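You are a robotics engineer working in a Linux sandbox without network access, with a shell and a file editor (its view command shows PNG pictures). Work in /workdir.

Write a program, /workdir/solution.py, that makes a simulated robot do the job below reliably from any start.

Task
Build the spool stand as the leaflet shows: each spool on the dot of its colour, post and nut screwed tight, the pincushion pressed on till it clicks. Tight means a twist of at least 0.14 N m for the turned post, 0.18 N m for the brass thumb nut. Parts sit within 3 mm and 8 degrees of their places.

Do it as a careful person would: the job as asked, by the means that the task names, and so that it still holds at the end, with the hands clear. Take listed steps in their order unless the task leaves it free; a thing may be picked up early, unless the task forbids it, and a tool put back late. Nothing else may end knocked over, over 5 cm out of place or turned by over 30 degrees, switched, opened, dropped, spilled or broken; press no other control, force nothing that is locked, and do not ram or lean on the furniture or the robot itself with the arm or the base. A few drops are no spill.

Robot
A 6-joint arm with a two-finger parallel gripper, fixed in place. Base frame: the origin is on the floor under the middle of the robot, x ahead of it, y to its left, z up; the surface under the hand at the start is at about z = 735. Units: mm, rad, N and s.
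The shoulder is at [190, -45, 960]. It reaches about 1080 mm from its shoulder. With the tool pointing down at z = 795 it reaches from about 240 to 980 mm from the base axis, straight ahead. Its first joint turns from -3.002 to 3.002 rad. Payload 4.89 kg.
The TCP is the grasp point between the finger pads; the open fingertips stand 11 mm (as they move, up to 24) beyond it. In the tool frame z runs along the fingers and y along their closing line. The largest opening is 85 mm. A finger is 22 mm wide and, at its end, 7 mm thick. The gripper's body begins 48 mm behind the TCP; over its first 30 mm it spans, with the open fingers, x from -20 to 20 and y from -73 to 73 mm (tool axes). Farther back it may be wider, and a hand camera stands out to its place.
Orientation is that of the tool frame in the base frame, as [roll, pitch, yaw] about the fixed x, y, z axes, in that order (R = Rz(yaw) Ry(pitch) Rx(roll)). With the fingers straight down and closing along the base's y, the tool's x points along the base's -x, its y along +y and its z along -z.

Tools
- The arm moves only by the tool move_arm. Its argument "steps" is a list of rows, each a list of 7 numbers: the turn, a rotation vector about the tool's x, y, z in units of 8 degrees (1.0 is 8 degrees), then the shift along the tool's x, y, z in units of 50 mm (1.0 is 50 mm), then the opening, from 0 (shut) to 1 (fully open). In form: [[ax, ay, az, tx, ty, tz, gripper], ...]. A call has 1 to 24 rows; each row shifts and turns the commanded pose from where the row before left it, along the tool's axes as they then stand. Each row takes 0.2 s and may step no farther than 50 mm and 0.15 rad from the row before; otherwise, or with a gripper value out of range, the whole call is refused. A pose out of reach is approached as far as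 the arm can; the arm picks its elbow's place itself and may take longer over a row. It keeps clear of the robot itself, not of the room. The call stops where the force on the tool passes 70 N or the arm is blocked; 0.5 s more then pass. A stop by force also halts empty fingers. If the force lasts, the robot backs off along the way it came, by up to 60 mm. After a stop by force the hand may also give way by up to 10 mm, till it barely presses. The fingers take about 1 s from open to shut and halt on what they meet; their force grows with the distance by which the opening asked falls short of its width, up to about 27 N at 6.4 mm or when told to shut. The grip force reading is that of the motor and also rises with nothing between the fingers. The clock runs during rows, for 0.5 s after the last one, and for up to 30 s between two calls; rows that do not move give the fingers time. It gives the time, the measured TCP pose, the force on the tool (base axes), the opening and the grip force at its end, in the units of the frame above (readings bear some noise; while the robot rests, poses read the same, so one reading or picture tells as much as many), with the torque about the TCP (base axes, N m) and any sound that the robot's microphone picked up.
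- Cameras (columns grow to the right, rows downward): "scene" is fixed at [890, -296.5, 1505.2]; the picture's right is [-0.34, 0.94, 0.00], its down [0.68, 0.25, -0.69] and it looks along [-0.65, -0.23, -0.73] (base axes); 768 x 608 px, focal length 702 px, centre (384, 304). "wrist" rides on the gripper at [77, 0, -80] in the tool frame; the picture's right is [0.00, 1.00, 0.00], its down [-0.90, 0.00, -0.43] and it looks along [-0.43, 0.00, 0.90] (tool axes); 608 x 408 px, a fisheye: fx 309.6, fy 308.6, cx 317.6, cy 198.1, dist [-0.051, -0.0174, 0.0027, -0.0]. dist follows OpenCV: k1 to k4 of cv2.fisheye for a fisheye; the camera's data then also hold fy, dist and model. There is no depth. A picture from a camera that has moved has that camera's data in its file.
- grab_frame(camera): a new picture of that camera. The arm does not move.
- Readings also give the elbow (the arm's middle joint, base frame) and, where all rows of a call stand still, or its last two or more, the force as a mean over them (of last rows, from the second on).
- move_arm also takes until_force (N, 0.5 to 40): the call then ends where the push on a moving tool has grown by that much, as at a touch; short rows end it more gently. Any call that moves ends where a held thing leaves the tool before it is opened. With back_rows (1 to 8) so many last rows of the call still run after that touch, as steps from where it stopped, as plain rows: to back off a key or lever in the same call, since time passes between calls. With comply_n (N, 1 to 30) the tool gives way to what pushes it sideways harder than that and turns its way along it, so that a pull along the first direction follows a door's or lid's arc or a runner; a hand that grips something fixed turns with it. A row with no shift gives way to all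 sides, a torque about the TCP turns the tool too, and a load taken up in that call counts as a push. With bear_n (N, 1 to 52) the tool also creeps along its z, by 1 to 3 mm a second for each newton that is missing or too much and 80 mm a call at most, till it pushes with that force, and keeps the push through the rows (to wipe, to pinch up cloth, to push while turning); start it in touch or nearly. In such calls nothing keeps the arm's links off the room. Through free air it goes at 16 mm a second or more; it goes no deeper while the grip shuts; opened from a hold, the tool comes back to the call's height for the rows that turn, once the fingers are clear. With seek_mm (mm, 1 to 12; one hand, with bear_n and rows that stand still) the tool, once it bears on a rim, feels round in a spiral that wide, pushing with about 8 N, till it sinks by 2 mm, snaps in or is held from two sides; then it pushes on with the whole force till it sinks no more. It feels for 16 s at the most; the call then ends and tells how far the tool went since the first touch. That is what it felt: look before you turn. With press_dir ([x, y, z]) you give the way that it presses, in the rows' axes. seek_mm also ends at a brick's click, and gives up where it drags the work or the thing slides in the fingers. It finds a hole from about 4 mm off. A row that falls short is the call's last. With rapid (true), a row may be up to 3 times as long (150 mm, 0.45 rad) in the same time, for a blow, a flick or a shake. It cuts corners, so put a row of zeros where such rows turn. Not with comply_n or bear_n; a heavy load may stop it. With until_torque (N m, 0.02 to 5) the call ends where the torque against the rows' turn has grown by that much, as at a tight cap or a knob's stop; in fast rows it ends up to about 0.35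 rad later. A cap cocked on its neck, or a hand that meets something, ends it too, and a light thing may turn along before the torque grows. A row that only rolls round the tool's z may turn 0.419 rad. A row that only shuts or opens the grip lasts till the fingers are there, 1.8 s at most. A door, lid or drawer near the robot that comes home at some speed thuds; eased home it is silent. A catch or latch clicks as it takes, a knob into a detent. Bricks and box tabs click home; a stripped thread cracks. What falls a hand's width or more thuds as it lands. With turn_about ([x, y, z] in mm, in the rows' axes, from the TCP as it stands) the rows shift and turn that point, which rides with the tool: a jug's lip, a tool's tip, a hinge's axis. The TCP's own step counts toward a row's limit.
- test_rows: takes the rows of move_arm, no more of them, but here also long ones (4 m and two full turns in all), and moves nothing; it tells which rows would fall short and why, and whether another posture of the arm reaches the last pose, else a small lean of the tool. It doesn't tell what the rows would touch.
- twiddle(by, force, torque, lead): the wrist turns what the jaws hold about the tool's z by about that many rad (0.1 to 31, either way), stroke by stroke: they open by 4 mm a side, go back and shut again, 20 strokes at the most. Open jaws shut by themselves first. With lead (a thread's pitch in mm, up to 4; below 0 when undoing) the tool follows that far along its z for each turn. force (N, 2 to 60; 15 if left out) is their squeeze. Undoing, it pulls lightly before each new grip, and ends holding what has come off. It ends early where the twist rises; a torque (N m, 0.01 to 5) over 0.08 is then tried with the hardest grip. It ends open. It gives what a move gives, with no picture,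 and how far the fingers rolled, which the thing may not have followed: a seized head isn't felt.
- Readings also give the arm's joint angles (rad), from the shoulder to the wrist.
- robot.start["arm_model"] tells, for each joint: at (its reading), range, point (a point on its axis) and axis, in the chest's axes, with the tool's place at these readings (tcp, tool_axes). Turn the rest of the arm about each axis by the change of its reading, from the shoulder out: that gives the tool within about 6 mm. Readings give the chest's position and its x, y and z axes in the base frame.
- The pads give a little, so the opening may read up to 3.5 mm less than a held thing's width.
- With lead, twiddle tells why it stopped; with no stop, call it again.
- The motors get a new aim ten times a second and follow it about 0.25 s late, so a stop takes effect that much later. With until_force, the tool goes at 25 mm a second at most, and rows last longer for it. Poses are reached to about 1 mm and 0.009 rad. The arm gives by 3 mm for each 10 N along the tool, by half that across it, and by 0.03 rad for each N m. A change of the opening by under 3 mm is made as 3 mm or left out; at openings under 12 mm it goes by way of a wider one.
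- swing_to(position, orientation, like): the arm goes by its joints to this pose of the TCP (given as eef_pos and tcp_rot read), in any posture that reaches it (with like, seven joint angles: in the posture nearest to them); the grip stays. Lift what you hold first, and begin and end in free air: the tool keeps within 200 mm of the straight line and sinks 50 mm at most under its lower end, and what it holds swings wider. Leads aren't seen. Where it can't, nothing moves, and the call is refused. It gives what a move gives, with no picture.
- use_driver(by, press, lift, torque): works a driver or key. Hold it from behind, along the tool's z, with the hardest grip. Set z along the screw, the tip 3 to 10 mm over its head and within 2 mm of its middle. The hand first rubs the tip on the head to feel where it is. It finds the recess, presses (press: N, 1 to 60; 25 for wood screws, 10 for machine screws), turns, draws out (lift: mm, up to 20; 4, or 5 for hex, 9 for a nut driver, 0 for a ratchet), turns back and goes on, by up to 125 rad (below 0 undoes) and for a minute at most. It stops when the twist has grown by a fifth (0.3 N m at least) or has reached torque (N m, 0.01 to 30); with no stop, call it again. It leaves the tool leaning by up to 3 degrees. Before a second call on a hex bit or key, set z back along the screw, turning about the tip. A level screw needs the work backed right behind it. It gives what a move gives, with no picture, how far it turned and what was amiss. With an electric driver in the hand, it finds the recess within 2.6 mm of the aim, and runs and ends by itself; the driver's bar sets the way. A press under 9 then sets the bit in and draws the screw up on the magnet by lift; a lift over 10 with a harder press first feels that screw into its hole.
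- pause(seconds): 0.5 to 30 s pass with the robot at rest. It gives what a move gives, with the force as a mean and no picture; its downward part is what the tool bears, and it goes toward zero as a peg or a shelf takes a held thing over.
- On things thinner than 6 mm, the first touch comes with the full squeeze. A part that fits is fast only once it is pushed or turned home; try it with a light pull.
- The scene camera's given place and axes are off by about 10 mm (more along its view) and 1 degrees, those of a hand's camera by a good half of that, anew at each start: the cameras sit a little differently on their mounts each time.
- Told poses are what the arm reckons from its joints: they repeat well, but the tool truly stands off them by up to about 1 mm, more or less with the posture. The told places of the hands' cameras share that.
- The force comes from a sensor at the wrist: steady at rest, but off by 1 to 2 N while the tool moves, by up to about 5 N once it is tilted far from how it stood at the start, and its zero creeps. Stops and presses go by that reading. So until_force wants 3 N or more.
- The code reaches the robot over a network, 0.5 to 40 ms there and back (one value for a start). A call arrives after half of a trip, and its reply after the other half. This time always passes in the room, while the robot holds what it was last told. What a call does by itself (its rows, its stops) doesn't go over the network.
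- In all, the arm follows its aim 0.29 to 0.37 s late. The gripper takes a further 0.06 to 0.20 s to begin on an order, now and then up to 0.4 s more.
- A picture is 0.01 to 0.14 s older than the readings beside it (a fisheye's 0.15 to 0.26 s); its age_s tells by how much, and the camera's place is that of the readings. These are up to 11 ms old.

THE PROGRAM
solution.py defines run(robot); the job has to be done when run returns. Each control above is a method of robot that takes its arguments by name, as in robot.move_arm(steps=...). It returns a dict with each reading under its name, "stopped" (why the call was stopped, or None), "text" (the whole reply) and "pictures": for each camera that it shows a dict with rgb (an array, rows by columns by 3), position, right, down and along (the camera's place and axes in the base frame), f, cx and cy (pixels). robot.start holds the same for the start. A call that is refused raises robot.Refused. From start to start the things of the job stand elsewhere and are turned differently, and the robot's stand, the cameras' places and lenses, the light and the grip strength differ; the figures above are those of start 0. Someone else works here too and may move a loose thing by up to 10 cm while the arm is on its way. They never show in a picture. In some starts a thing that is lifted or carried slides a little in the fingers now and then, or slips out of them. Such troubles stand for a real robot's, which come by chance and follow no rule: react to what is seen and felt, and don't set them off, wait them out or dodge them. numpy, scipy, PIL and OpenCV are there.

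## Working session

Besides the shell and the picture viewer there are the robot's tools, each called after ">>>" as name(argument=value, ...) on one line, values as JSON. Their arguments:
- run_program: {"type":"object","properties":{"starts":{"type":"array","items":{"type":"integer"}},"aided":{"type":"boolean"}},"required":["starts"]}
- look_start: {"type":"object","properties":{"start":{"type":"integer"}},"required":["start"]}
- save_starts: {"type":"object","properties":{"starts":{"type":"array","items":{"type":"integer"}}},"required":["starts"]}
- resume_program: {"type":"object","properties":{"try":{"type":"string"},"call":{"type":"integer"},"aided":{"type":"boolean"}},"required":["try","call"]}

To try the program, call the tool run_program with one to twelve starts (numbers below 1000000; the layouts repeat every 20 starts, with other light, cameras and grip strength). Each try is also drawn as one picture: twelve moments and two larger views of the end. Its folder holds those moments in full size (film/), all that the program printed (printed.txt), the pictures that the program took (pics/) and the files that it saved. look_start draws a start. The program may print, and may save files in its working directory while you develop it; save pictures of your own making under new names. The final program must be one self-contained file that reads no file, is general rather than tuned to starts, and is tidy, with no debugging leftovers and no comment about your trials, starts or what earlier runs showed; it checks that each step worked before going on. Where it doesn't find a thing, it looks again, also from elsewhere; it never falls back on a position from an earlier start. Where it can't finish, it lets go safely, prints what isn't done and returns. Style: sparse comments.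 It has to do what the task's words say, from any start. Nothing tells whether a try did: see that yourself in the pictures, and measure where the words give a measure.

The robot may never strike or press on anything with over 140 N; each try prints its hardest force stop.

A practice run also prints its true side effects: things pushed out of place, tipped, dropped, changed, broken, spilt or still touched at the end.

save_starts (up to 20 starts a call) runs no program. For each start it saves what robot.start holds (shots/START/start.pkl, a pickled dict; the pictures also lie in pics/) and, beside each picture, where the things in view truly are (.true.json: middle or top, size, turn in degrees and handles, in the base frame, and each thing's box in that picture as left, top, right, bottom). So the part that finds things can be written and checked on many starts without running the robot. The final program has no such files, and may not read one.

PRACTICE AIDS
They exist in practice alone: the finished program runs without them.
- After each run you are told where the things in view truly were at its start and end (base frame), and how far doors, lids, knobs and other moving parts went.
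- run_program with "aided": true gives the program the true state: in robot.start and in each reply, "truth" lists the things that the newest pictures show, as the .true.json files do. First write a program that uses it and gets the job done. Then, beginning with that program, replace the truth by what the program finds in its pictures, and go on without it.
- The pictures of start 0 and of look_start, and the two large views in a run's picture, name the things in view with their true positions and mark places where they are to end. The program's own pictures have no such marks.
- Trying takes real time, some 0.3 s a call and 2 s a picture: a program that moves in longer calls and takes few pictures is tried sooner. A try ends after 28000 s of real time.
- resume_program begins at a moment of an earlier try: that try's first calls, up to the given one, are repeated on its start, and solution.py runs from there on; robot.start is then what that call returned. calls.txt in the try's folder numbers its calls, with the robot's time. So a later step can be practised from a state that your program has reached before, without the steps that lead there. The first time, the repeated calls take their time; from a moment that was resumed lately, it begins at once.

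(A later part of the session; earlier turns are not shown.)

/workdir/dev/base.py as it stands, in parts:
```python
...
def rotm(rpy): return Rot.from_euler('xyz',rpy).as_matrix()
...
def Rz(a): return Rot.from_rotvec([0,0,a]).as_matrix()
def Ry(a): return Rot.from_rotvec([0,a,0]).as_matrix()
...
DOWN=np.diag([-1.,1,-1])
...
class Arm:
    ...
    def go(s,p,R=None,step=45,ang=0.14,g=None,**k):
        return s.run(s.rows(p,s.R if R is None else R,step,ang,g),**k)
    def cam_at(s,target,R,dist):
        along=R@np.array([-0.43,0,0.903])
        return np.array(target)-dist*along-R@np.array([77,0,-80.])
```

>>> run_program(starts=[0], aided=true)

```text
start 0: the program ran to its end; ended at 7 s after 6 calls; force stops 0; side effects: none; picture: runs/003_start0/film.png
truly, at the start (base frame, mm): red wooden spool middle [479.0, -517.0, 755.0], turned 24.0 degrees; orange wooden spool middle [318.0, -690.0, 755.0], turned 39.0 degrees; yellow wooden spool middle [494.0, -411.0, 755.0], turned 90.0 degrees; green wooden spool middle [466.0, -464.0, 755.0], turned 6.0 degrees; blue wooden spool middle [566.0, -421.0, 755.0], turned 162.0 degrees; purple wooden spool middle [497.0, -671.0, 755.0], turned 86.0 degrees; upper tier middle [159.0, -562.0, 747.0], turned -177.0 degrees; wound steel bobbin middle [613.0, -647.0, 741.0], turned 156.0 degrees; wound steel bobbin middle [412.0, -356.0, 741.0], turned -22.0 degrees; wound steel bobbin middle [240.0, -439.0, 741.0], turned -104.0 degrees; wound steel bobbin middle [537.0, -493.0, 741.0], turned 101.0 degrees; china thimble middle [187.0, -644.0, 747.0], turned 92.0 degrees; turned post middle [41.0, -641.0, 750.0], turned -29.0 degrees; brass thumb nut middle [304.0, -366.0, 749.0], turned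 32.0 degrees; pincushion top middle [153.0, -380.0, 754.0], turned -91.0 degrees; grooved post middle [-15.0, -520.0, 806.0], turned 180.0 degrees
truly, at the end (base frame, mm): red wooden spool middle [479.0, -517.0, 755.0], turned 24.0 degrees; orange wooden spool middle [318.0, -690.0, 755.0], turned 39.0 degrees; yellow wooden spool middle [494.0, -411.0, 755.0], turned 90.0 degrees; green wooden spool middle [466.0, -464.0, 755.0], turned 6.0 degrees; blue wooden spool middle [566.0, -421.0, 755.0], turned 162.0 degrees; purple wooden spool middle [497.0, -671.0, 755.0], turned 86.0 degrees; upper tier middle [159.0, -562.0, 747.0], turned -177.0 degrees; wound steel bobbin middle [613.0, -647.0, 741.0], turned 156.0 degrees; wound steel bobbin middle [412.0, -356.0, 741.0], turned -22.0 degrees; wound steel bobbin middle [240.0, -439.0, 741.0], turned -104.0 degrees; wound steel bobbin middle [537.0, -493.0, 741.0], turned 101.0 degrees; china thimble middle [187.0, -644.0, 747.0], turned 92.0 degrees; turned post middle [41.0, -641.0, 750.0], turned -29.0 degrees; brass thumb nut middle [304.0, -366.0, 749.0], turned 32.0 degrees; pincushion top middle [153.0, -380.0, 754.0], turned -91.0 degrees; stand foot middle [350.0, -535.0, 763.0], turned 180.0 degrees
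time_s: 2.2
eef_pos: [300.4, -499.5, 1041.1]
tcp_rot: [3.136, -0.002, -3.138]
force: [-0.1, 0.1, 0.2]
torque: [-0.01, -0.01, 0.01]
gripper_width: 85.1
grasp_force: 0.1
joint angles: [-1.367, 0.14, 0.0, 1.681, 1.817, 1.571, -1.37]
elbow: [78.9, -57.0, 1381.0]
joints allow a turn about the tool's z of: [4.363, -1.571]
chest position: [0.1, 0.1, 960.2]
chest axes: [[1.0, 0.0001, 0.0], [-0.0001, 1.0, 0.0], [0.0, 0.0, 1.0]] ['stopped', 'text', 'time_s', 'eef_pos', 'tcp_rot', 'force', 'torque', 'gripper_width', 'grasp_force', 'joint angles', 'elbow', "joints allow a turn about the tool's z of", 'chest position', 'chest axes', 'truth', 'pictures'] []
time_s: 5.2
eef_pos: [300.5, -499.7, 1040.9]
tcp_rot: [-3.14, 0.005, 1.566]
force: [-0.4, 0.0, -0.2]
torque: [-0.01, -0.05, -0.01]
gripper_width: 85.1
grasp_force: 0.1
joint angles: [-1.365, 0.136, 0.0, 1.688, 1.829, 1.573, 0.209]
elbow: [78.9, -54.9, 1381.1]
joints allow a turn about the tool's z of: [2.793, -3.142]
chest position: [0.1, 0.1, 960.2]
chest axes: [[1.0, 0.0, 0.0], [0.0, 1.0, 0.0], [0.0, 0.0, 1.0]]
taken ['stopped', 'text', 'taken', 'truth', 'pictures']
time_s: 6.8
eef_pos: [350.9, -660.4, 939.2]
tcp_rot: [-3.138, 0.295, 1.569]
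force: [-0.1, -0.4, 0.2]
torque: [0.06, 0.0, 0.02]
gripper_width: 85.1
grasp_force: 0.1
joint angles: [-1.316, 0.504, 0.0, 1.571, 2.36, 1.648, 0.244]
elbow: [118.0, -197.0, 1332.0]
joints allow a turn about the tool's z of: [2.793, -3.316]
chest position: [0.1, 0.0, 960.2]
chest axes: [[1.0, 0.0, 0.0], [0.0, 1.0, 0.0], [0.0, 0.0, 1.0]]
```

```bash
cd /workdir; ls -R runs/003_start0; cat runs/003_start0/calls.txt
```

```text
runs/003_start0:
calls.txt
film
film.png
pics
printed.txt
solution.py

runs/003_start0/film:
00_0s.png
01_0s.png
02_5s.png
03_5s.png
04_5s.png
05_5s.png
06_7s.png
07_7s.png
08_7s.png
09_7s.png
10_7s.png
11_7s.png

runs/003_start0/pics:
000_scene.json
000_scene.png
000_wrist.json
000_wrist.png
004_wrist.json
004_wrist.png
006_wrist.json
006_wrist.png
007_scene.json
007_scene.png
1 2.2 s move_arm
2 5.2 s move_arm
3 5.2 s grab_frame
4 6.8 s move_arm
5 6.8 s grab_frame
6 6.8 s grab_frame
```

View /workdir/runs/003_start0/film.png

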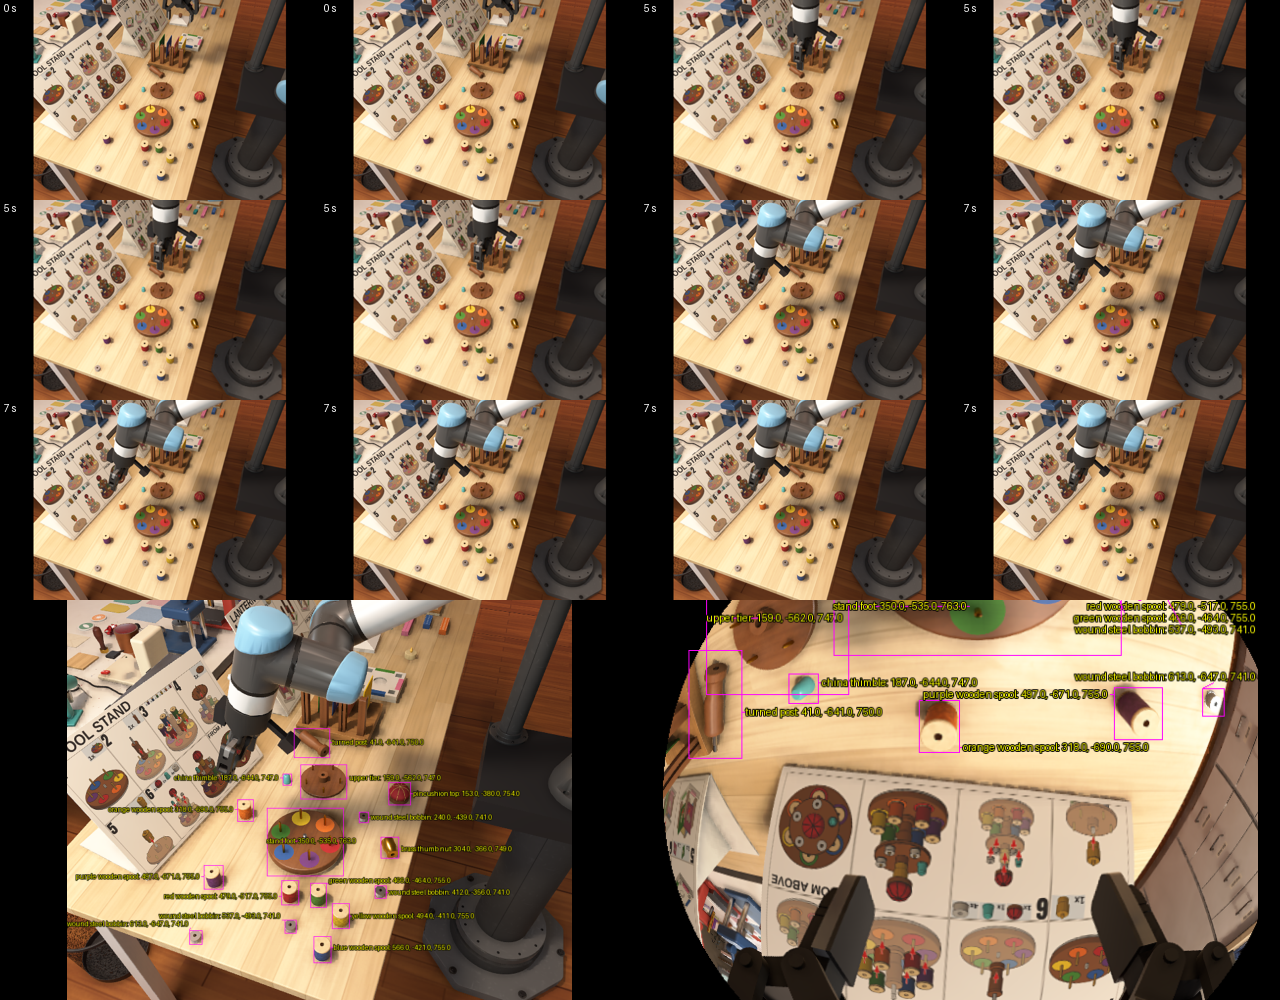

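```bash
cd /workdir; python3 - <<'E'
import pickle,numpy as np
d=pickle.load(open('/workdir/shots/0/start.pkl','rb'));c=d['pictures']['scene']
u,v=195,72
r=c['along']+c['right']*(u-c['cx'])/c['f']+c['down']*(v-c['cy'])/c['f']
n=np.array([-0.989,0.146,0]);p0=np.array([117,-726,735])
t=(p0-c['position'])@n/(r@n);print(c['position']+t*r)
E
cat dev/base.py > solution.py; cat >> solution.py <<'E'
def run(robot):
    a=Arm(robot)
    a.go([300,-500,1041],DOWN)
    R=Rz(-np.pi/2-0.146)@DOWN@Ry(-0.55)
    a.go([300,-560,1041],R)
    e=np.array([0.989,-0.146,0]);up=np.array([-0.146*.42,-.989*.42,.907])
    p0=np.array([117,-726,735.])
    for h in (75,200):
        for u in ((50,150,250,350) if h==75 else (350,250,150,50)):
            t=p0+e*u+up*h
            p=a.cam_at(t,R,165)
            print(p)
            if h==75: p[2]=max(p[2],830)
            r=a.go(p,R)
            robot.grab_frame(camera='wrist')
    a.go([300,-560,1000],R)
    a.go([300,-560,1000],DOWN)
    for name,t,yaw in (('foot',[350,-535,760],0),('tier',[159,-562,747],0),('nut',[304,-366,749],0),('cush',[153,-380,754],0),('bob',[412,-356,741],0),('thimble',[187,-644,747],-1.2),('post',[60,-641,750],-2.5),):
        R=Rz(yaw)@DOWN
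        a.go([*a.p[:2],950])
        p=a.cam_at(t,R,160 if name!='post' else 220)
        a.go([*p[:2],950],R)
        a.go(p)
        print(name,p)
        robot.grab_frame(camera='wrist')
E
```

```text
[  95.07264278 -874.53531706  996.2562241 ]
```

```bash
cd /workdir; sed -i 's/up=np.array(\[-0.146\*.42,-.989\*.42,.907\])/up=np.array([-0.146*.5,-.989*.5,.866])/' solution.py; grep up= solution.py
```

```text
    e=np.array([0.989,-0.146,0]);up=np.array([-0.146*.5,-.989*.5,.866])
```

>>> run_program(starts=[0], aided=true)

```text
start 0: the program ran to its end; ended at 57 s after 48 calls; force stops 0; side effects: none; picture: runs/004_start0/film.png
truly, at the start (base frame, mm): red wooden spool middle [479.0, -517.0, 755.0], turned 24.0 degrees; orange wooden spool middle [318.0, -690.0, 755.0], turned 39.0 degrees; yellow wooden spool middle [494.0, -411.0, 755.0], turned 90.0 degrees; green wooden spool middle [466.0, -464.0, 755.0], turned 6.0 degrees; blue wooden spool middle [566.0, -421.0, 755.0], turned 162.0 degrees; purple wooden spool middle [497.0, -671.0, 755.0], turned 86.0 degrees; upper tier middle [159.0, -562.0, 747.0], turned -177.0 degrees; wound steel bobbin middle [613.0, -647.0, 741.0], turned 156.0 degrees; wound steel bobbin middle [412.0, -356.0, 741.0], turned -22.0 degrees; wound steel bobbin middle [240.0, -439.0, 741.0], turned -104.0 degrees; wound steel bobbin middle [537.0, -493.0, 741.0], turned 101.0 degrees; china thimble middle [187.0, -644.0, 747.0], turned 92.0 degrees; turned post middle [41.0, -641.0, 750.0], turned -29.0 degrees; brass thumb nut middle [304.0, -366.0, 749.0], turned 32.0 degrees; pincushion top middle [153.0, -380.0, 754.0], turned -91.0 degrees; grooved post middle [-15.0, -520.0, 806.0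], turned 180.0 degrees
truly, at the end (base frame, mm): red wooden spool middle [479.0, -517.0, 755.0], turned 24.0 degrees; orange wooden spool middle [318.0, -690.0, 755.0], turned 39.0 degrees; yellow wooden spool middle [494.0, -411.0, 755.0], turned 90.0 degrees; green wooden spool middle [466.0, -464.0, 755.0], turned 6.0 degrees; blue wooden spool middle [566.0, -421.0, 755.0], turned 162.0 degrees; purple wooden spool middle [497.0, -671.0, 755.0], turned 86.0 degrees; upper tier middle [159.0, -562.0, 747.0], turned -177.0 degrees; wound steel bobbin middle [613.0, -647.0, 741.0], turned 156.0 degrees; wound steel bobbin middle [412.0, -356.0, 741.0], turned -22.0 degrees; wound steel bobbin middle [240.0, -439.0, 741.0], turned -104.0 degrees; wound steel bobbin middle [537.0, -493.0, 741.0], turned 101.0 degrees; china thimble middle [187.0, -644.0, 747.0], turned 92.0 degrees; turned post middle [41.0, -641.0, 750.0], turned -29.0 degrees; brass thumb nut middle [304.0, -366.0, 749.0], turned 32.0 degrees; pincushion top middle [153.0, -380.0, 754.0], turned -91.0 degrees; grooved post middle [-15.0, -620.0, 806.0], turned 180.0 degrees
[ 165.47112164 -739.81126915  861.93218713]
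[ 264.37112164 -754.41126915  861.93218713]
[ 363.27112164 -769.01126915  861.93218713]
[ 462.17112164 -783.61126915  861.93218713]
[ 453.04612164 -845.42376915  970.18218713]
[ 354.14612164 -830.82376915  970.18218713]
[ 255.24612164 -816.22376915  970.18218713]
[ 156.34612164 -801.62376915  970.18218713]
foot [ 358.2  -535.    824.48]
tier [ 167.2  -562.    811.48]
nut [ 312.2  -366.    813.48]
cush [ 161.2  -380.    818.48]
bob [ 420.2  -356.    805.48]
thimble [ 189.97133359 -651.6427205   811.48      ]
post [  74.10012763 -630.46689026  868.66      ]
```

```bash
cd /workdir; ls runs/004_start0/pics; python3 - <<'E'
import cv2,glob,numpy as np
f=sorted(glob.glob('runs/004_start0/pics/*wrist.png'))[1:]
ims=[cv2.imread(x) for x in f]
L=[cv2.resize(i[50:330,190:450][::-1,::-1],None,fx=1.6,fy=1.6,interpolation=cv2.INTER_CUBIC) for i in ims[:8]]
cv2.imwrite('dev/leaf.png',np.vstack([np.hstack(L[4:8]),np.hstack(L[0:4][::-1])]))
L=[cv2.resize(i[70:330,170:470],None,fx=1.5,fy=1.5,interpolation=cv2.INTER_CUBIC) for i in ims[8:]]
L.append(L[0]*0)
cv2.imwrite('dev/parts.png',np.vstack([np.hstack(L[:4]),np.hstack(L[4:])]))
E
```

```text
000_scene.json
000_scene.png
000_wrist.json
000_wrist.png
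005_wrist.json
005_wrist.png
007_wrist.json
007_wrist.png
010_wrist.json
010_wrist.png
012_wrist.json
012_wrist.png
014_wrist.json
014_wrist.png
016_wrist.json
016_wrist.png
019_wrist.json
019_wrist.png
021_wrist.json
021_wrist.png
028_wrist.json
028_wrist.png
033_wrist.json
033_wrist.png
038_wrist.json
038_wrist.png
043_wrist.json
043_wrist.png
047_wrist.json
047_wrist.png
052_wrist.json
052_wrist.png
057_wrist.json
057_wrist.png
```

View /workdir/dev/leaf.png

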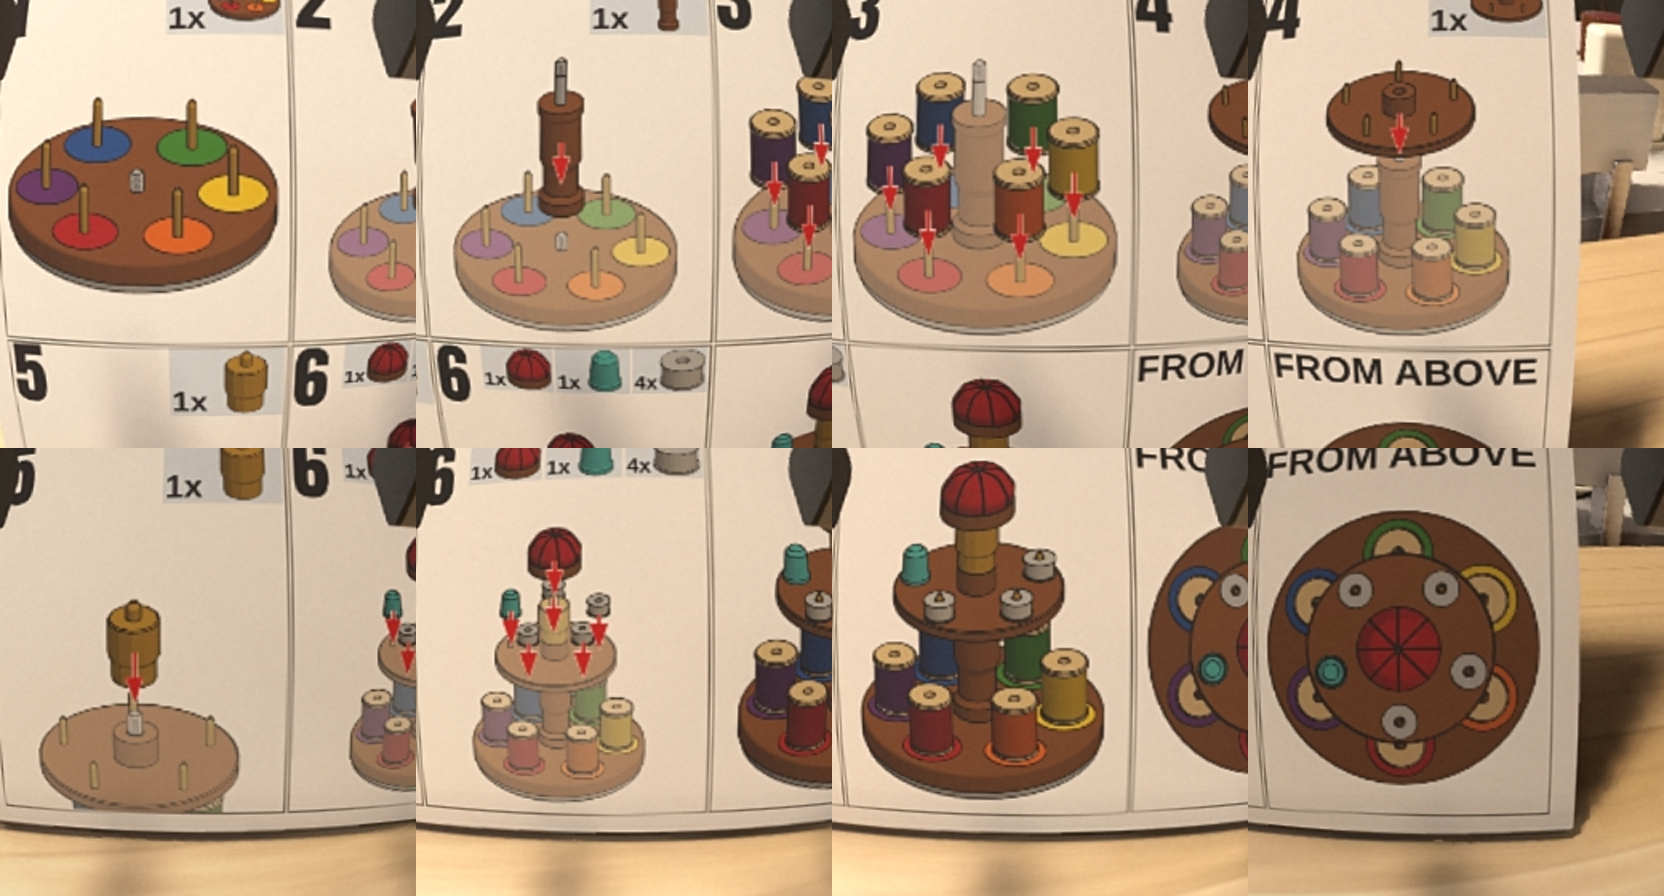

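View /workdir/dev/parts.png

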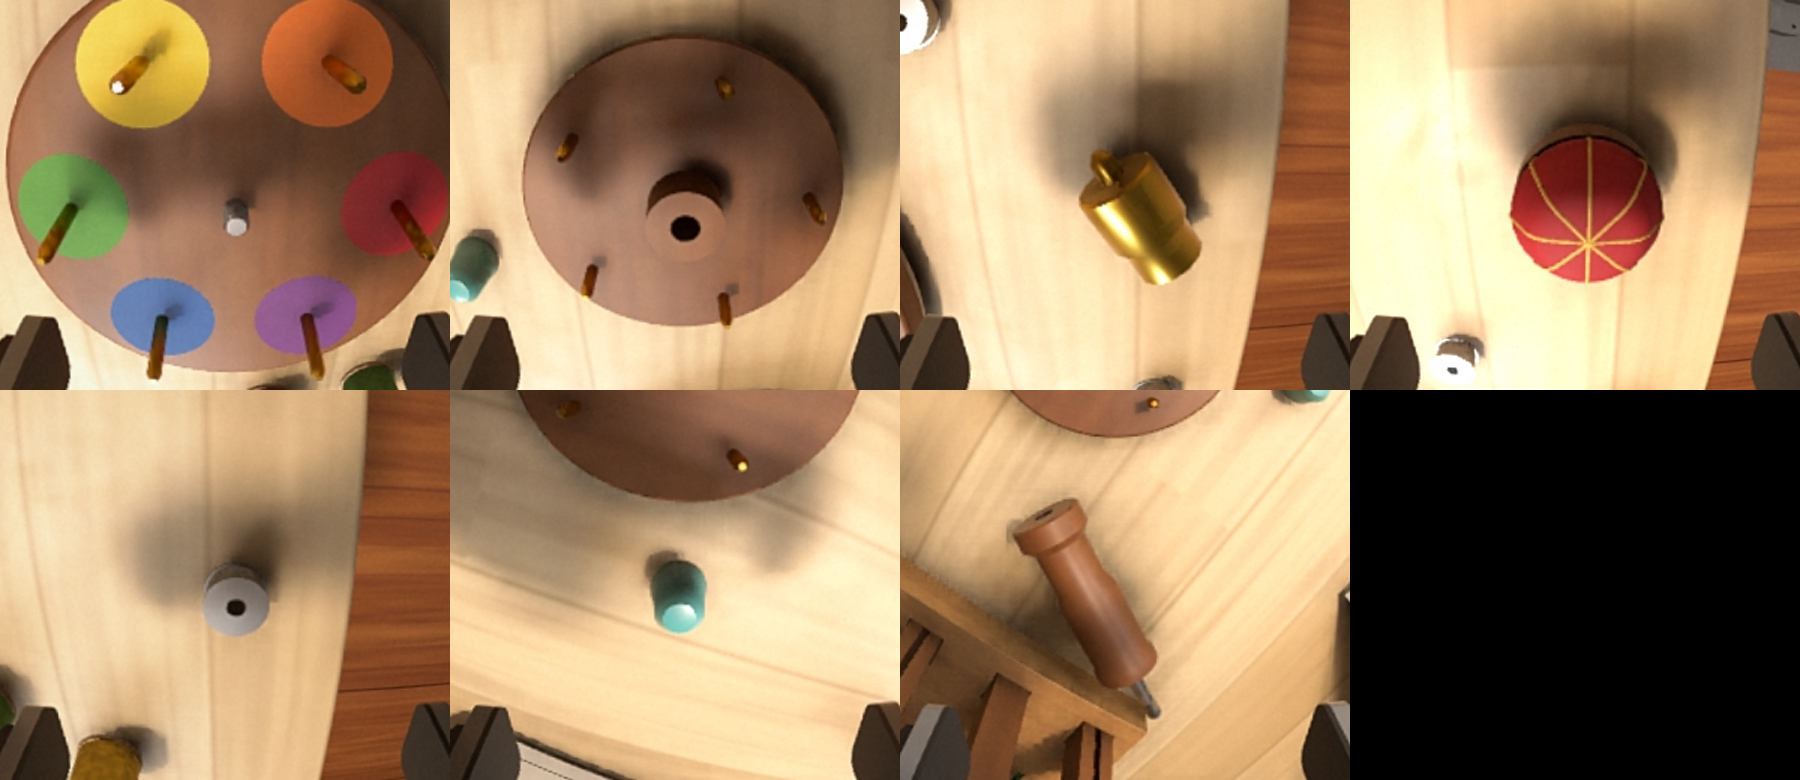

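```bash
cd /workdir; python3 - <<'E'
import json
for s in range(20):
    for t in json.load(open(f'shots/{s}/pics/000_scene.true.json'))['things']:
        if t['name'] in('upper tier',): print(s,t['yaw'],end='; ')
        if t['name']=='stand foot' and s==1: print(t)
E
cat dev/base.py > solution.py; cat >> solution.py <<'E'
def run(robot):
    a=Arm(robot)
    log=[]
    def shot(tag):
        r=robot.grab_frame(camera='wrist')
        log.append((tag,r['pictures']['wrist'],{k:v for k,v in a.last.items() if k not in('pictures','truth')},a.p.copy(),a.R.copy()))
    T={t['name']:t for t in robot.start['truth']} if isinstance(robot.start['truth'],list) else robot.start['truth']
    print(T)
    F=np.array([450,-585,755.])
    a.go([400,-500,1000],DOWN)
    for yaw,tilt,d in ((0,0,200),(0,0.4,260),(1.2,0,170),(2.4,-0.3,200),(1.2,0.3,220),(-1.2,0,170),(-2.4,0,220),(-1.2,-0.5,200)):
        R=Rz(yaw)@DOWN@Ry(tilt)
        p=a.cam_at(F,R,d)
        a.go([*a.p[:2],max(a.p[2],900)])
        a.go([*p[:2],max(p[2],900)],Rz((yaw+np.arctan2(-a.R[1,0],-a.R[0,0]))/2)@DOWN)
        a.go(p,R); shot('foot')
    for name,t,yaws in (('post',[294,-449,750],(-1.0,0.52,-2.6)),('nut',[331,-729,749],(-1,-2.5)),('tier',[194,-614,747],(-2.5,-1.2,0)),('cush',[167,-480,754],(0,-1.5)),('spool',[618,-589,755],(-1.5,0,1.5)),('bob',[709,-446,741],(1.5,0)),):
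      for yaw in yaws:
       for tilt in (0,-0.6):
        if tilt and yaw!=yaws[0]: continue
        R=Rz(yaw)@DOWN@Ry(tilt)
        p=a.cam_at(t,R,150); p[2]=max(p[2],815)
        a.go([*a.p[:2],920])
        a.go([*p[:2],920],R)
        a.go(p)
        shot(name)
    pickle.dump(log,open('log.pkl','wb'))
E
```

```text
0 -177.0; 1 -100.0; {'name': 'stand foot', 'centre': [450.0, -585.0, 763.0], 'size': [156.0, 156.0, 56.0], 'yaw': 180.0, 'tilt': 0, 'foot_top_z': [735.0, 791.0], 'box': [268, 286, 377, 382]}
2 -9.0; 3 -105.0; 4 -88.0; 5 -94.0; 6 86.0; 7 -5.0; 8 69.0; 9 -180.0; 10 -111.0; 11 -73.0; 12 49.0; 13 -81.0; 14 8.0; 15 98.0; 16 -38.0; 17 154.0; 18 178.0; 19 -3.0; 
```

>>> run_program(starts=[1], aided=true)

```text
start 1: the program ran to its end; ended at 142 s after 117 calls; force stops 0; side effects: none; picture: runs/005_start1/film.png
truly, at the start (base frame, mm): red wooden spool middle [657.0, -514.0, 755.0], turned 163.0 degrees; orange wooden spool middle [366.0, -426.0, 755.0], turned 84.0 degrees; yellow wooden spool middle [593.0, -501.0, 755.0], turned 124.0 degrees; green wooden spool middle [618.0, -589.0, 755.0], turned -82.0 degrees; blue wooden spool middle [586.0, -415.0, 755.0], turned -157.0 degrees; purple wooden spool middle [705.0, -590.0, 755.0], turned -29.0 degrees; upper tier middle [194.0, -614.0, 747.0], turned -100.0 degrees; wound steel bobbin middle [474.0, -440.0, 741.0], turned -165.0 degrees; wound steel bobbin middle [709.0, -446.0, 741.0], turned -95.0 degrees; wound steel bobbin middle [416.0, -446.0, 741.0], turned 115.0 degrees; wound steel bobbin middle [518.0, -723.0, 741.0], turned 135.0 degrees; china thimble middle [93.0, -489.0, 747.0], turned -140.0 degrees; turned post middle [294.0, -449.0,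 750.0], turned 120.0 degrees; brass thumb nut middle [331.0, -729.0, 749.0], turned 125.0 degrees; pincushion top middle [167.0, -480.0, 754.0], turned -73.0 degrees; stand foot middle [450.0, -585.0, 763.0], turned 180.0 degrees
truly, at the end (base frame, mm): red wooden spool middle [657.0, -514.0, 755.0], turned 163.0 degrees; orange wooden spool middle [366.0, -426.0, 755.0], turned 84.0 degrees; yellow wooden spool middle [593.0, -501.0, 755.0], turned 124.0 degrees; green wooden spool middle [618.0, -589.0, 755.0], turned -82.0 degrees; purple wooden spool middle [705.0, -590.0, 755.0], turned -29.0 degrees; upper tier middle [194.0, -614.0, 747.0], turned -100.0 degrees; wound steel bobbin middle [709.0, -446.0, 741.0], turned -95.0 degrees; wound steel bobbin middle [416.0, -446.0, 741.0], turned 115.0 degrees; wound steel bobbin middle [518.0, -723.0, 741.0], turned 135.0 degrees; turned post middle [294.0, -449.0, 750.0], turned 120.0 degrees; brass thumb nut middle [331.0, -729.0, 749.0], turned 125.0 degrees; stand foot middle [450.0, -585.0, 763.0], turned 180.0 degrees; spool stand leaflet middle [501.0, -879.0, 868.0], turned -177.0 degrees
{'red wooden spool': {'name': 'red wooden spool', 'centre': [657.0, -514.0, 755.0], 'size': [30.0, 29.0, 40.0], 'yaw': 163.0, 'tilt': 0, 'foot_top_z': [735.0, 775.0]}, 'orange wooden spool': {'name': 'orange wooden spool', 'centre': [366.0, -426.0, 755.0], 'size': [30.0, 29.0, 40.0], 'yaw': 84.0, 'tilt': 0, 'foot_top_z': [735.0, 775.0]}, 'yellow wooden spool': {'name': 'yellow wooden spool', 'centre': [593.0, -501.0, 755.0], 'size': [30.0, 29.0, 40.0], 'yaw': 124.0, 'tilt': 0, 'foot_top_z': [735.0, 775.0]}, 'green wooden spool': {'name': 'green wooden spool', 'centre': [618.0, -589.0, 755.0], 'size': [30.0, 29.0, 40.0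], 'yaw': -82.0, 'tilt': 0, 'foot_top_z': [735.0, 775.0]}, 'blue wooden spool': {'name': 'blue wooden spool', 'centre': [586.0, -415.0, 755.0], 'size': [30.0, 29.0, 40.0], 'yaw': -157.0, 'tilt': 0, 'foot_top_z': [735.0, 775.0]}, 'purple wooden spool': {'name': 'purple wooden spool', 'centre': [705.0, -590.0, 755.0], 'size': [30.0, 29.0, 40.0], 'yaw': -29.0, 'tilt': 0, 'foot_top_z': [735.0, 775.0]}, 'upper tier': {'name': 'upper tier', 'centre': [194.0, -614.0, 747.0], 'size': [110.0, 110.0, 25.0], 'yaw': -100.0, 'tilt': 0, 'foot_top_z': [735.0, 760.0]}, 'wound steel bobbin': {'name': 'wound steel bobbin', 'centre': [518.0, -723.0, 741.0], 'size': [21.0, 20.0, 12.0], 'yaw': 135.0, 'tilt': 0, 'foot_top_z': [735.0, 747.0]}, 'china thimble': {'name': 'china thimble', 'centre': [93.0, -489.0, 747.0], 'size': [18.0, 18.0, 24.0], 'yaw': -140.0, 'tilt': 0, 'foot_top_z': [735.0, 758.0]}, 'turned post': {'name': 'turned post', 'centre': [294.0, -449.0, 750.0], 'size': [32.0, 30.0, 121.0], 'yaw': 120.0, 'tilt': 90, 'foot_top_z': [735.0, 765.0]}, 'brass thumb nut': {'name': 'brass thumb nut', 'centre': [331.0, -729.0, 749.0], 'size': [28.0, 28.0, 46.0], 'yaw': 125.0, 'tilt': 90, 'foot_top_z': [735.0, 763.0]}, 'pincushion top': {'name': 'pincushion top', 'centre': [167.0, -480.0, 754.0], 'size': [48.0, 48.0, 39.0], 'yaw': -73.0, 'tilt': 0, 'foot_top_z': [735.0, 774.0]}, 'stand foot': {'name': 'stand foot', 'centre': [450.0, -585.0, 763.0], 'size': [156.0, 156.0, 56.0], 'yaw': 180.0, 'tilt': 0, 'foot_top_z': [735.0, 791.0]}}
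```

```bash
cd /workdir; ls runs/005_start1/; python3 - <<'E'
import cv2,pickle,numpy as np,sys
sys.path.insert(0,'dev')
from base import *
log=pickle.load(open('runs/005_start1/log.pkl','rb'))
for tag,c,r,p,R in log:
    Rm=rotm(r['tcp_rot']);pm=np.array(r['eef_pos'])
    Rc=np.array([c['right'],c['down'],c['along']]).T
    print(tag,np.round(pm-p,1),np.round(Rot.from_matrix(Rm@R.T).as_rotvec(),4),np.round(Rm.T@(c['position']-pm),2),np.round(Rot.from_matrix(Rm.T@Rc).as_rotvec(),4),r['stopped'])
ims=[cv2.resize(l[1]['rgb'][:,:,::-1],None,fx=.66,fy=.66,interpolation=cv2.INTER_AREA) for l in log]
while len(ims)%5: ims.append(ims[0]*0)
cv2.imwrite('dev/a.png',np.vstack([np.hstack(ims[i:i+5]) for i in range(0,len(ims),5)]))
E
```

```text
calls.txt
film
film.png
log.pkl
pics
printed.txt
solution.py
foot [-0.4 -0.3 -0.1] [0.0006 0.     0.0016] [ 76.6   -0.43 -79.  ] [-0.3501 -0.3488  1.5417] None
foot [-0.7 -0.5  0.6] [-0.0015  0.     -0.001 ] [ 76.14  -0.49 -79.42] [-0.3497 -0.349   1.5406] None
foot [ 0.3 -0.2 -0. ] [-0.0059  0.004   0.0006] [ 77.69  -0.42 -79.46] [-0.3489 -0.3507  1.5405] None
foot [ 0.7 -0.4 41.8] [-0.211  -0.124  -0.4806] [ 7.762e+01 -2.000e-02 -7.914e+01] [-0.3491 -0.3499  1.541 ] None
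foot [21.8  9.4 29.5] [-0.2129 -0.1184 -0.4872] [ 76.85  -0.17 -79.05] [-0.3489 -0.351   1.5402] None
foot [15.7  4.1 34.1] [-0.2122 -0.1196 -0.4868] [ 76.25  -0.23 -79.17] [-0.3501 -0.3474  1.5422] None
foot [18.3  7.7 31.5] [-0.2102 -0.1178 -0.4846] [ 76.86   0.67 -79.15] [-0.3471 -0.3479  1.5421] None
foot [43.6  9.1 20.2] [-0.2143 -0.1229 -0.4807] [ 76.82  -0.23 -78.95] [-0.348  -0.3455  1.5435] None
post [ 95.4  51.3 -12.7] [-0.2128 -0.121  -0.4846] [ 76.26   0.12 -79.19] [-0.3498 -0.3452  1.5433] None
post [110.7  55.4 -21.3] [-0.2122 -0.1189 -0.4824] [ 77.08   0.16 -79.05] [-0.3497 -0.3465  1.5438] None
post [103.   47.3 -15.3] [-0.2149 -0.1204 -0.4837] [ 77.14  -0.53 -79.14] [-0.3514 -0.3494  1.5425] None
post [ 99.9  58.5 -17. ] [-0.2118 -0.1197 -0.4823] [ 76.8    0.39 -78.98] [-0.3482 -0.348   1.5415] None
nut [-40.7  72.6  43.1] [-0.2145 -0.1189 -0.481 ] [ 7.633e+01  7.000e-02 -7.919e+01] [-0.3496 -0.3462  1.5423] None
nut [-25.4  77.2  34.3] [-0.213  -0.1159 -0.4798] [ 76.92  -0.2  -78.87] [-0.3494 -0.3475  1.544 ] None
nut [-37.4  79.4  39.4] [-0.2118 -0.1175 -0.4783] [ 77.25   0.29 -78.86] [-0.3479 -0.3487  1.5416] None
tier [ 33.6 125.5  -3.4] [-0.2118 -0.1175 -0.4783] [ 76.88   0.78 -78.96] [-0.3479 -0.3481  1.5416] None
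tier [ 40.  110.9  -2.6] [-0.2164 -0.1234 -0.4832] [ 77.38   0.55 -79.19] [-0.3474 -0.3484  1.5405] None
tier [ 29.9 119.4  -0.3] [-0.214  -0.1202 -0.4837] [ 7.662e+01  7.000e-02 -7.891e+01] [-0.3492 -0.3481  1.5422] None
tier [ 34.1 114.6  -1.1] [-0.2129 -0.1223 -0.4791] [ 76.73  -0.53 -79.19] [-0.3519 -0.3487  1.5413] None
cush [100.5 108.5 -28.5] [-0.2132 -0.1232 -0.4792] [ 76.66  -0.58 -78.95] [-0.3512 -0.3479  1.5417] None
cush [105.4 143.2  66. ] [-0.1726  0.0379 -0.4937] [ 77.23  -0.67 -79.01] [-0.3508 -0.348   1.5428] None
cush [ 96.9 133.4  68.1] [-0.1778  0.0386 -0.4958] [ 76.53   0.76 -78.88] [-0.3479 -0.3473  1.5426] None
spool [ -8.2 -65.8  90.1] [-0.1778  0.0386 -0.4958] [ 76.53   0.4  -79.19] [-0.3482 -0.3474  1.5426] None
spool [  7.7 -69.6  84. ] [-0.1706  0.0389 -0.5001] [ 77.25   0.34 -79.  ] [-0.3488 -0.348   1.543 ] None
spool [ -4.4 -73.5  87.9] [-0.1763  0.0429 -0.4984] [ 76.59  -0.38 -78.85] [-0.3508 -0.349   1.5419] None
spool [  3.7 -69.3  86. ] [-0.1766  0.0391 -0.4984] [ 77.24  -0.27 -78.98] [-0.3486 -0.3509  1.5424] None
bob [  41.9 -141.5   63.2] [-0.1769  0.0381 -0.4983] [ 77.21  -0.21 -78.99] [-0.3491 -0.3499  1.5426] None
bob [  14.7 -150.6   83.6] [-0.638   0.1854 -0.4891] [ 77.07  -0.31 -79.36] [-0.3483 -0.3504  1.5405] None
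bob [  20.3 -163.6   70.4] [-0.641   0.183  -0.4855] [ 76.52   0.15 -78.81] [-0.3512 -0.3492  1.5433] None
```

View /workdir/dev/a.png

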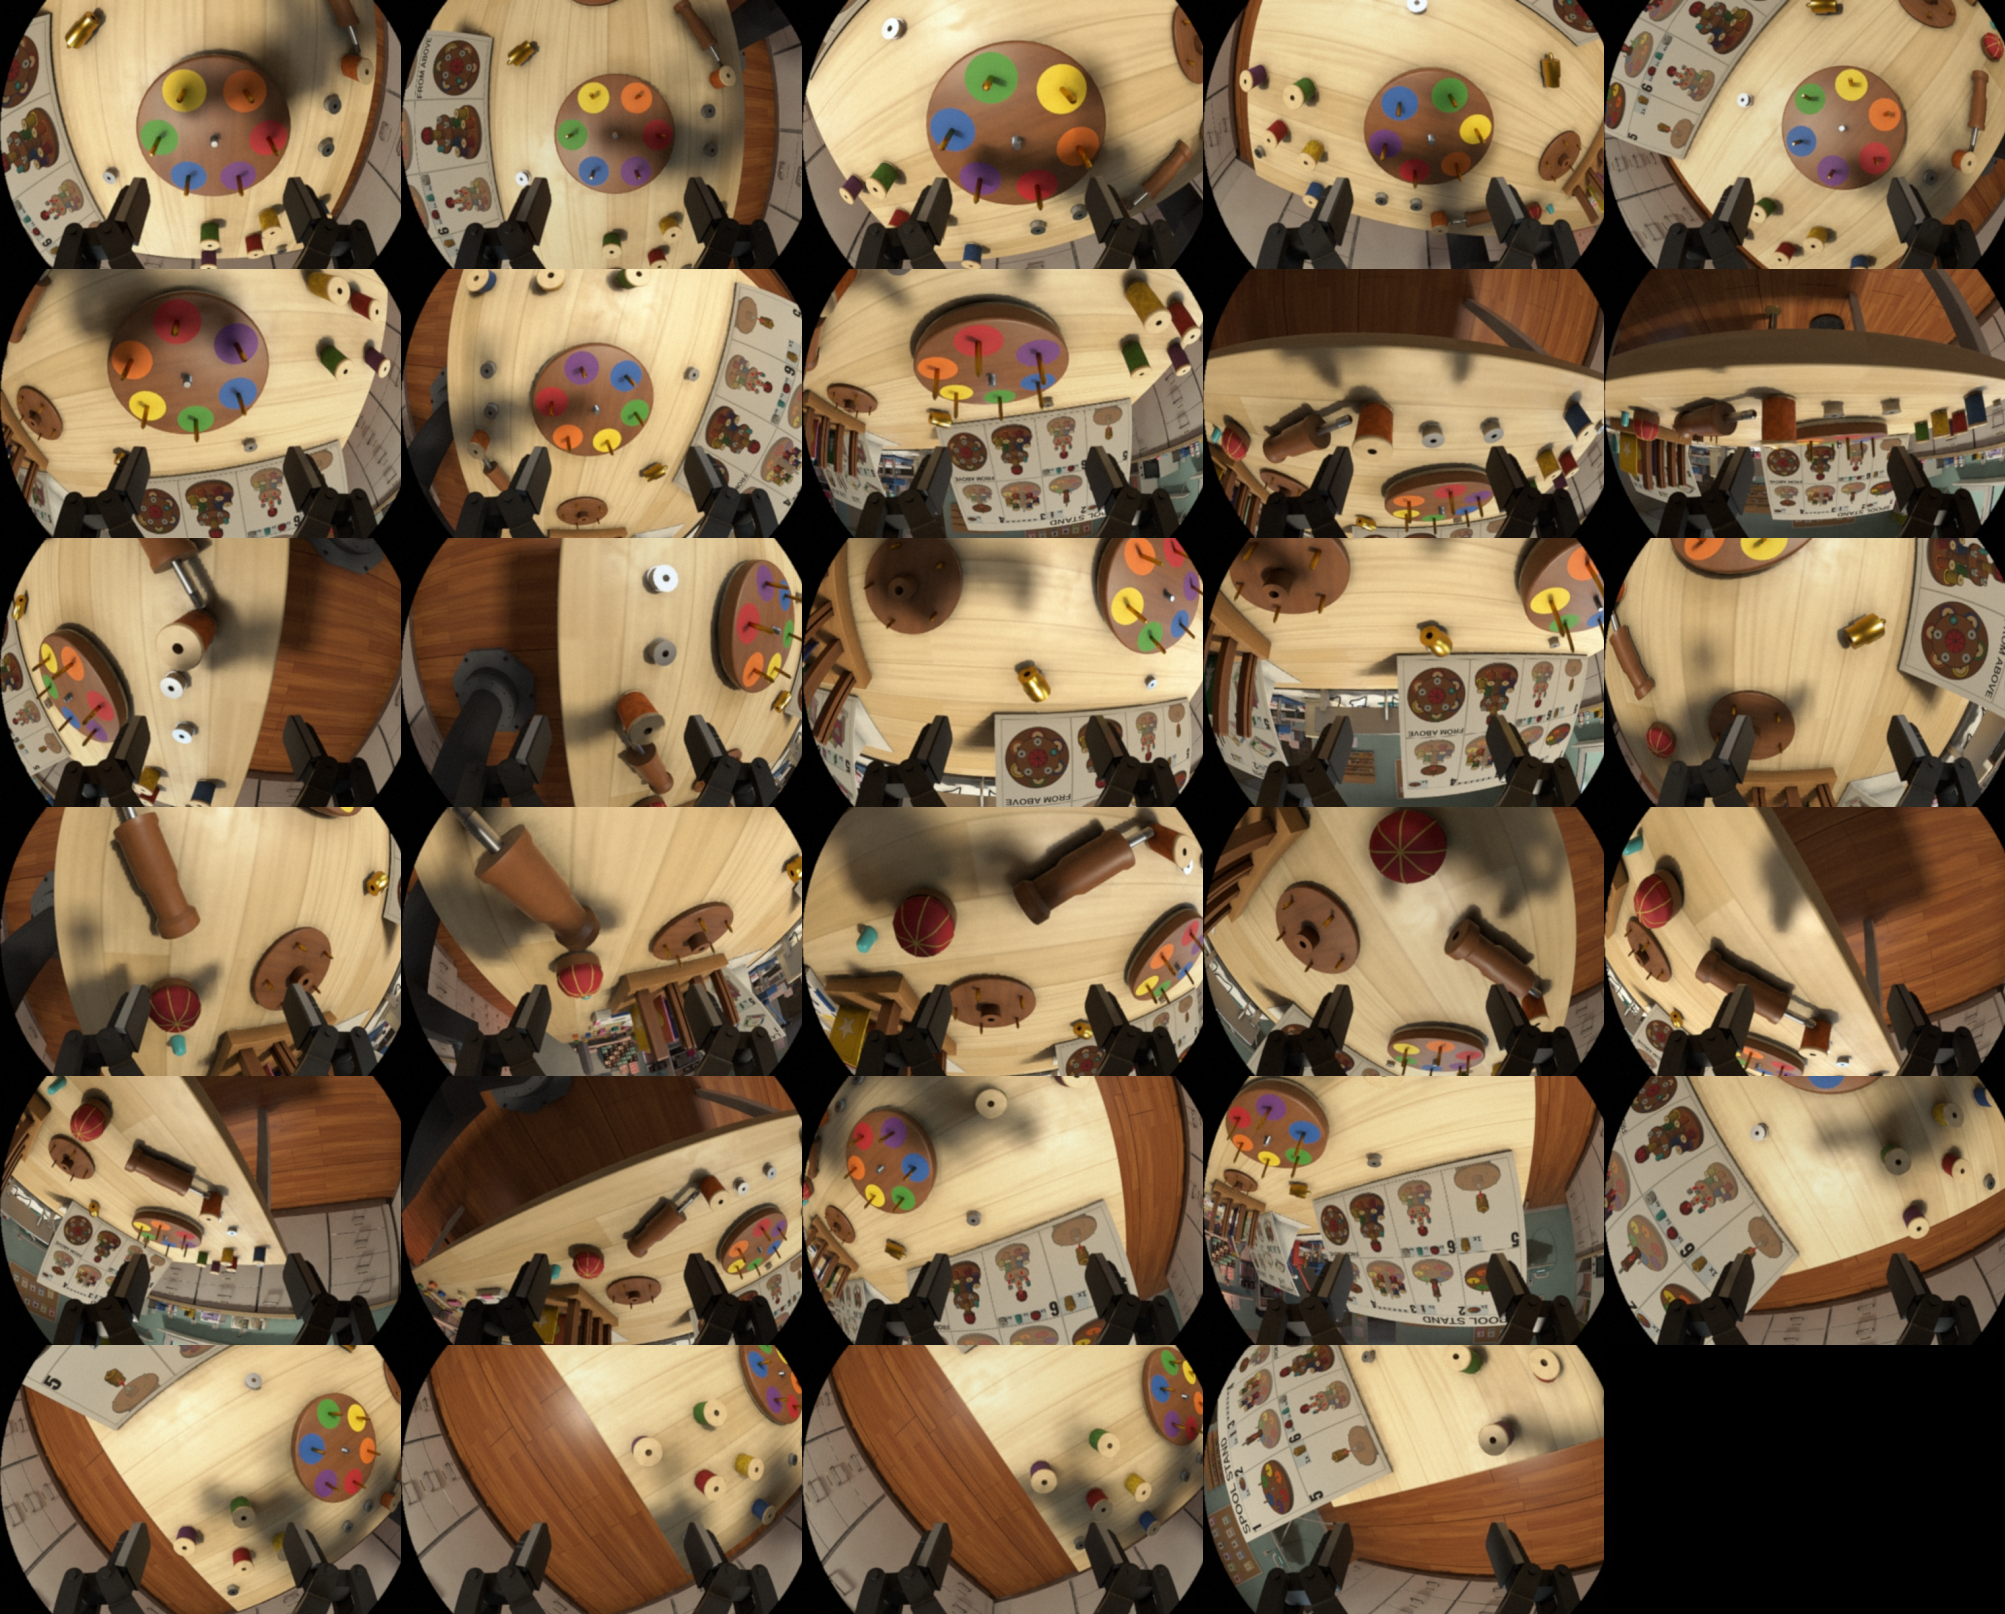

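```bash
cd /workdir; python3 - <<'E'
import pickle
log=pickle.load(open('runs/005_start1/log.pkl','rb'))
print(log[3][2]['text'])
E
cat dev/base.py > solution.py; cat >> solution.py <<'E'
def run(robot):
    a=Arm(robot)
    def rep(tag,r,cam=True):
        Rm=rotm(r['tcp_rot']);pm=np.array(r['eef_pos'])
        s=f"{tag} t={r['time_s']} {np.round(pm-a.p,1)} {np.round(Rot.from_matrix(Rm@a.R.T).as_rotvec(),4)} F{r['force']} "
        if cam:
            c=robot.grab_frame(camera='wrist')['pictures']['wrist']
            Rc=np.array([c['right'],c['down'],c['along']]).T
            s+=f"cam {np.round(Rm.T@(c['position']-pm),2)} {np.round(Rot.from_matrix(Rm.T@Rc).as_rotvec(),4)} {c['position']} age {c['age_s']}"
        print(s, r['joint angles'])
    rep('go',a.go([400,-500,900],DOWN))
    rep('pause',robot.pause(seconds=0.5))
    rep('pause',robot.pause(seconds=1.5))
    for k in range(6):
        rep('x+.3',a.go(a.p+[.3,0,0]),False)
    for k in range(4):
        rep('x-.3',a.go(a.p-[.3,0,0]),False)
    for k in range(4):
        rep('y+.3',a.go(a.p+[0,.3,0]),False)
    for k in range(3):
        rep('zero',a.go(a.p),False)
    rep('go',a.go([500,-600,850],Rz(-1)@DOWN))
    rep('pause',robot.pause(seconds=0.5))
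    rep('go',a.go([400,-500,900],DOWN))
    rep('pause',robot.pause(seconds=0.5))
    rep('go',a.go([400,-500,850],DOWN))
    rep('pause',robot.pause(seconds=0.5))
    for g in (0.6,0.4,0.3,0.1,0):
        r=a.go(a.p,g=g); print(g,r['gripper_width'],r['grasp_force'],r['time_s'])
        robot.grab_frame(camera='wrist')
    print(robot.test_rows(steps=[[0,0,-25,0,0,0,1]]))
    print(robot.test_rows(steps=[[0,0,5,0,0,0,1]]))
E
```

```text
time_s: 15.3
eef_pos: [479.0, -611.3, 890.2]
tcp_rot: [3.128, 0.058, -1.227]
force: [-0.3, 0.0, 0.1]
torque: [0.02, -0.05, 0.02]
gripper_width: 85.2
grasp_force: 0.1
joint angles: [-1.148, 0.716, 0.0, 1.229, 1.885, 1.581, -3.063]
elbow: [181.0, -252.2, 1280.9]
out of reach, approached as far as the arm can: row 2 (row 2: joint 6 at its end (1 is at the shoulder); short by 10.0 mm and 0.14 rad)
joints allow a turn about the tool's z of: [6.109, 0.0]
chest position: [-0.0, -0.2, 960.1]
chest axes: [[1.0, 0.0, 0.0], [0.0, 1.0, 0.0], [0.0, 0.0, 1.0]]
```

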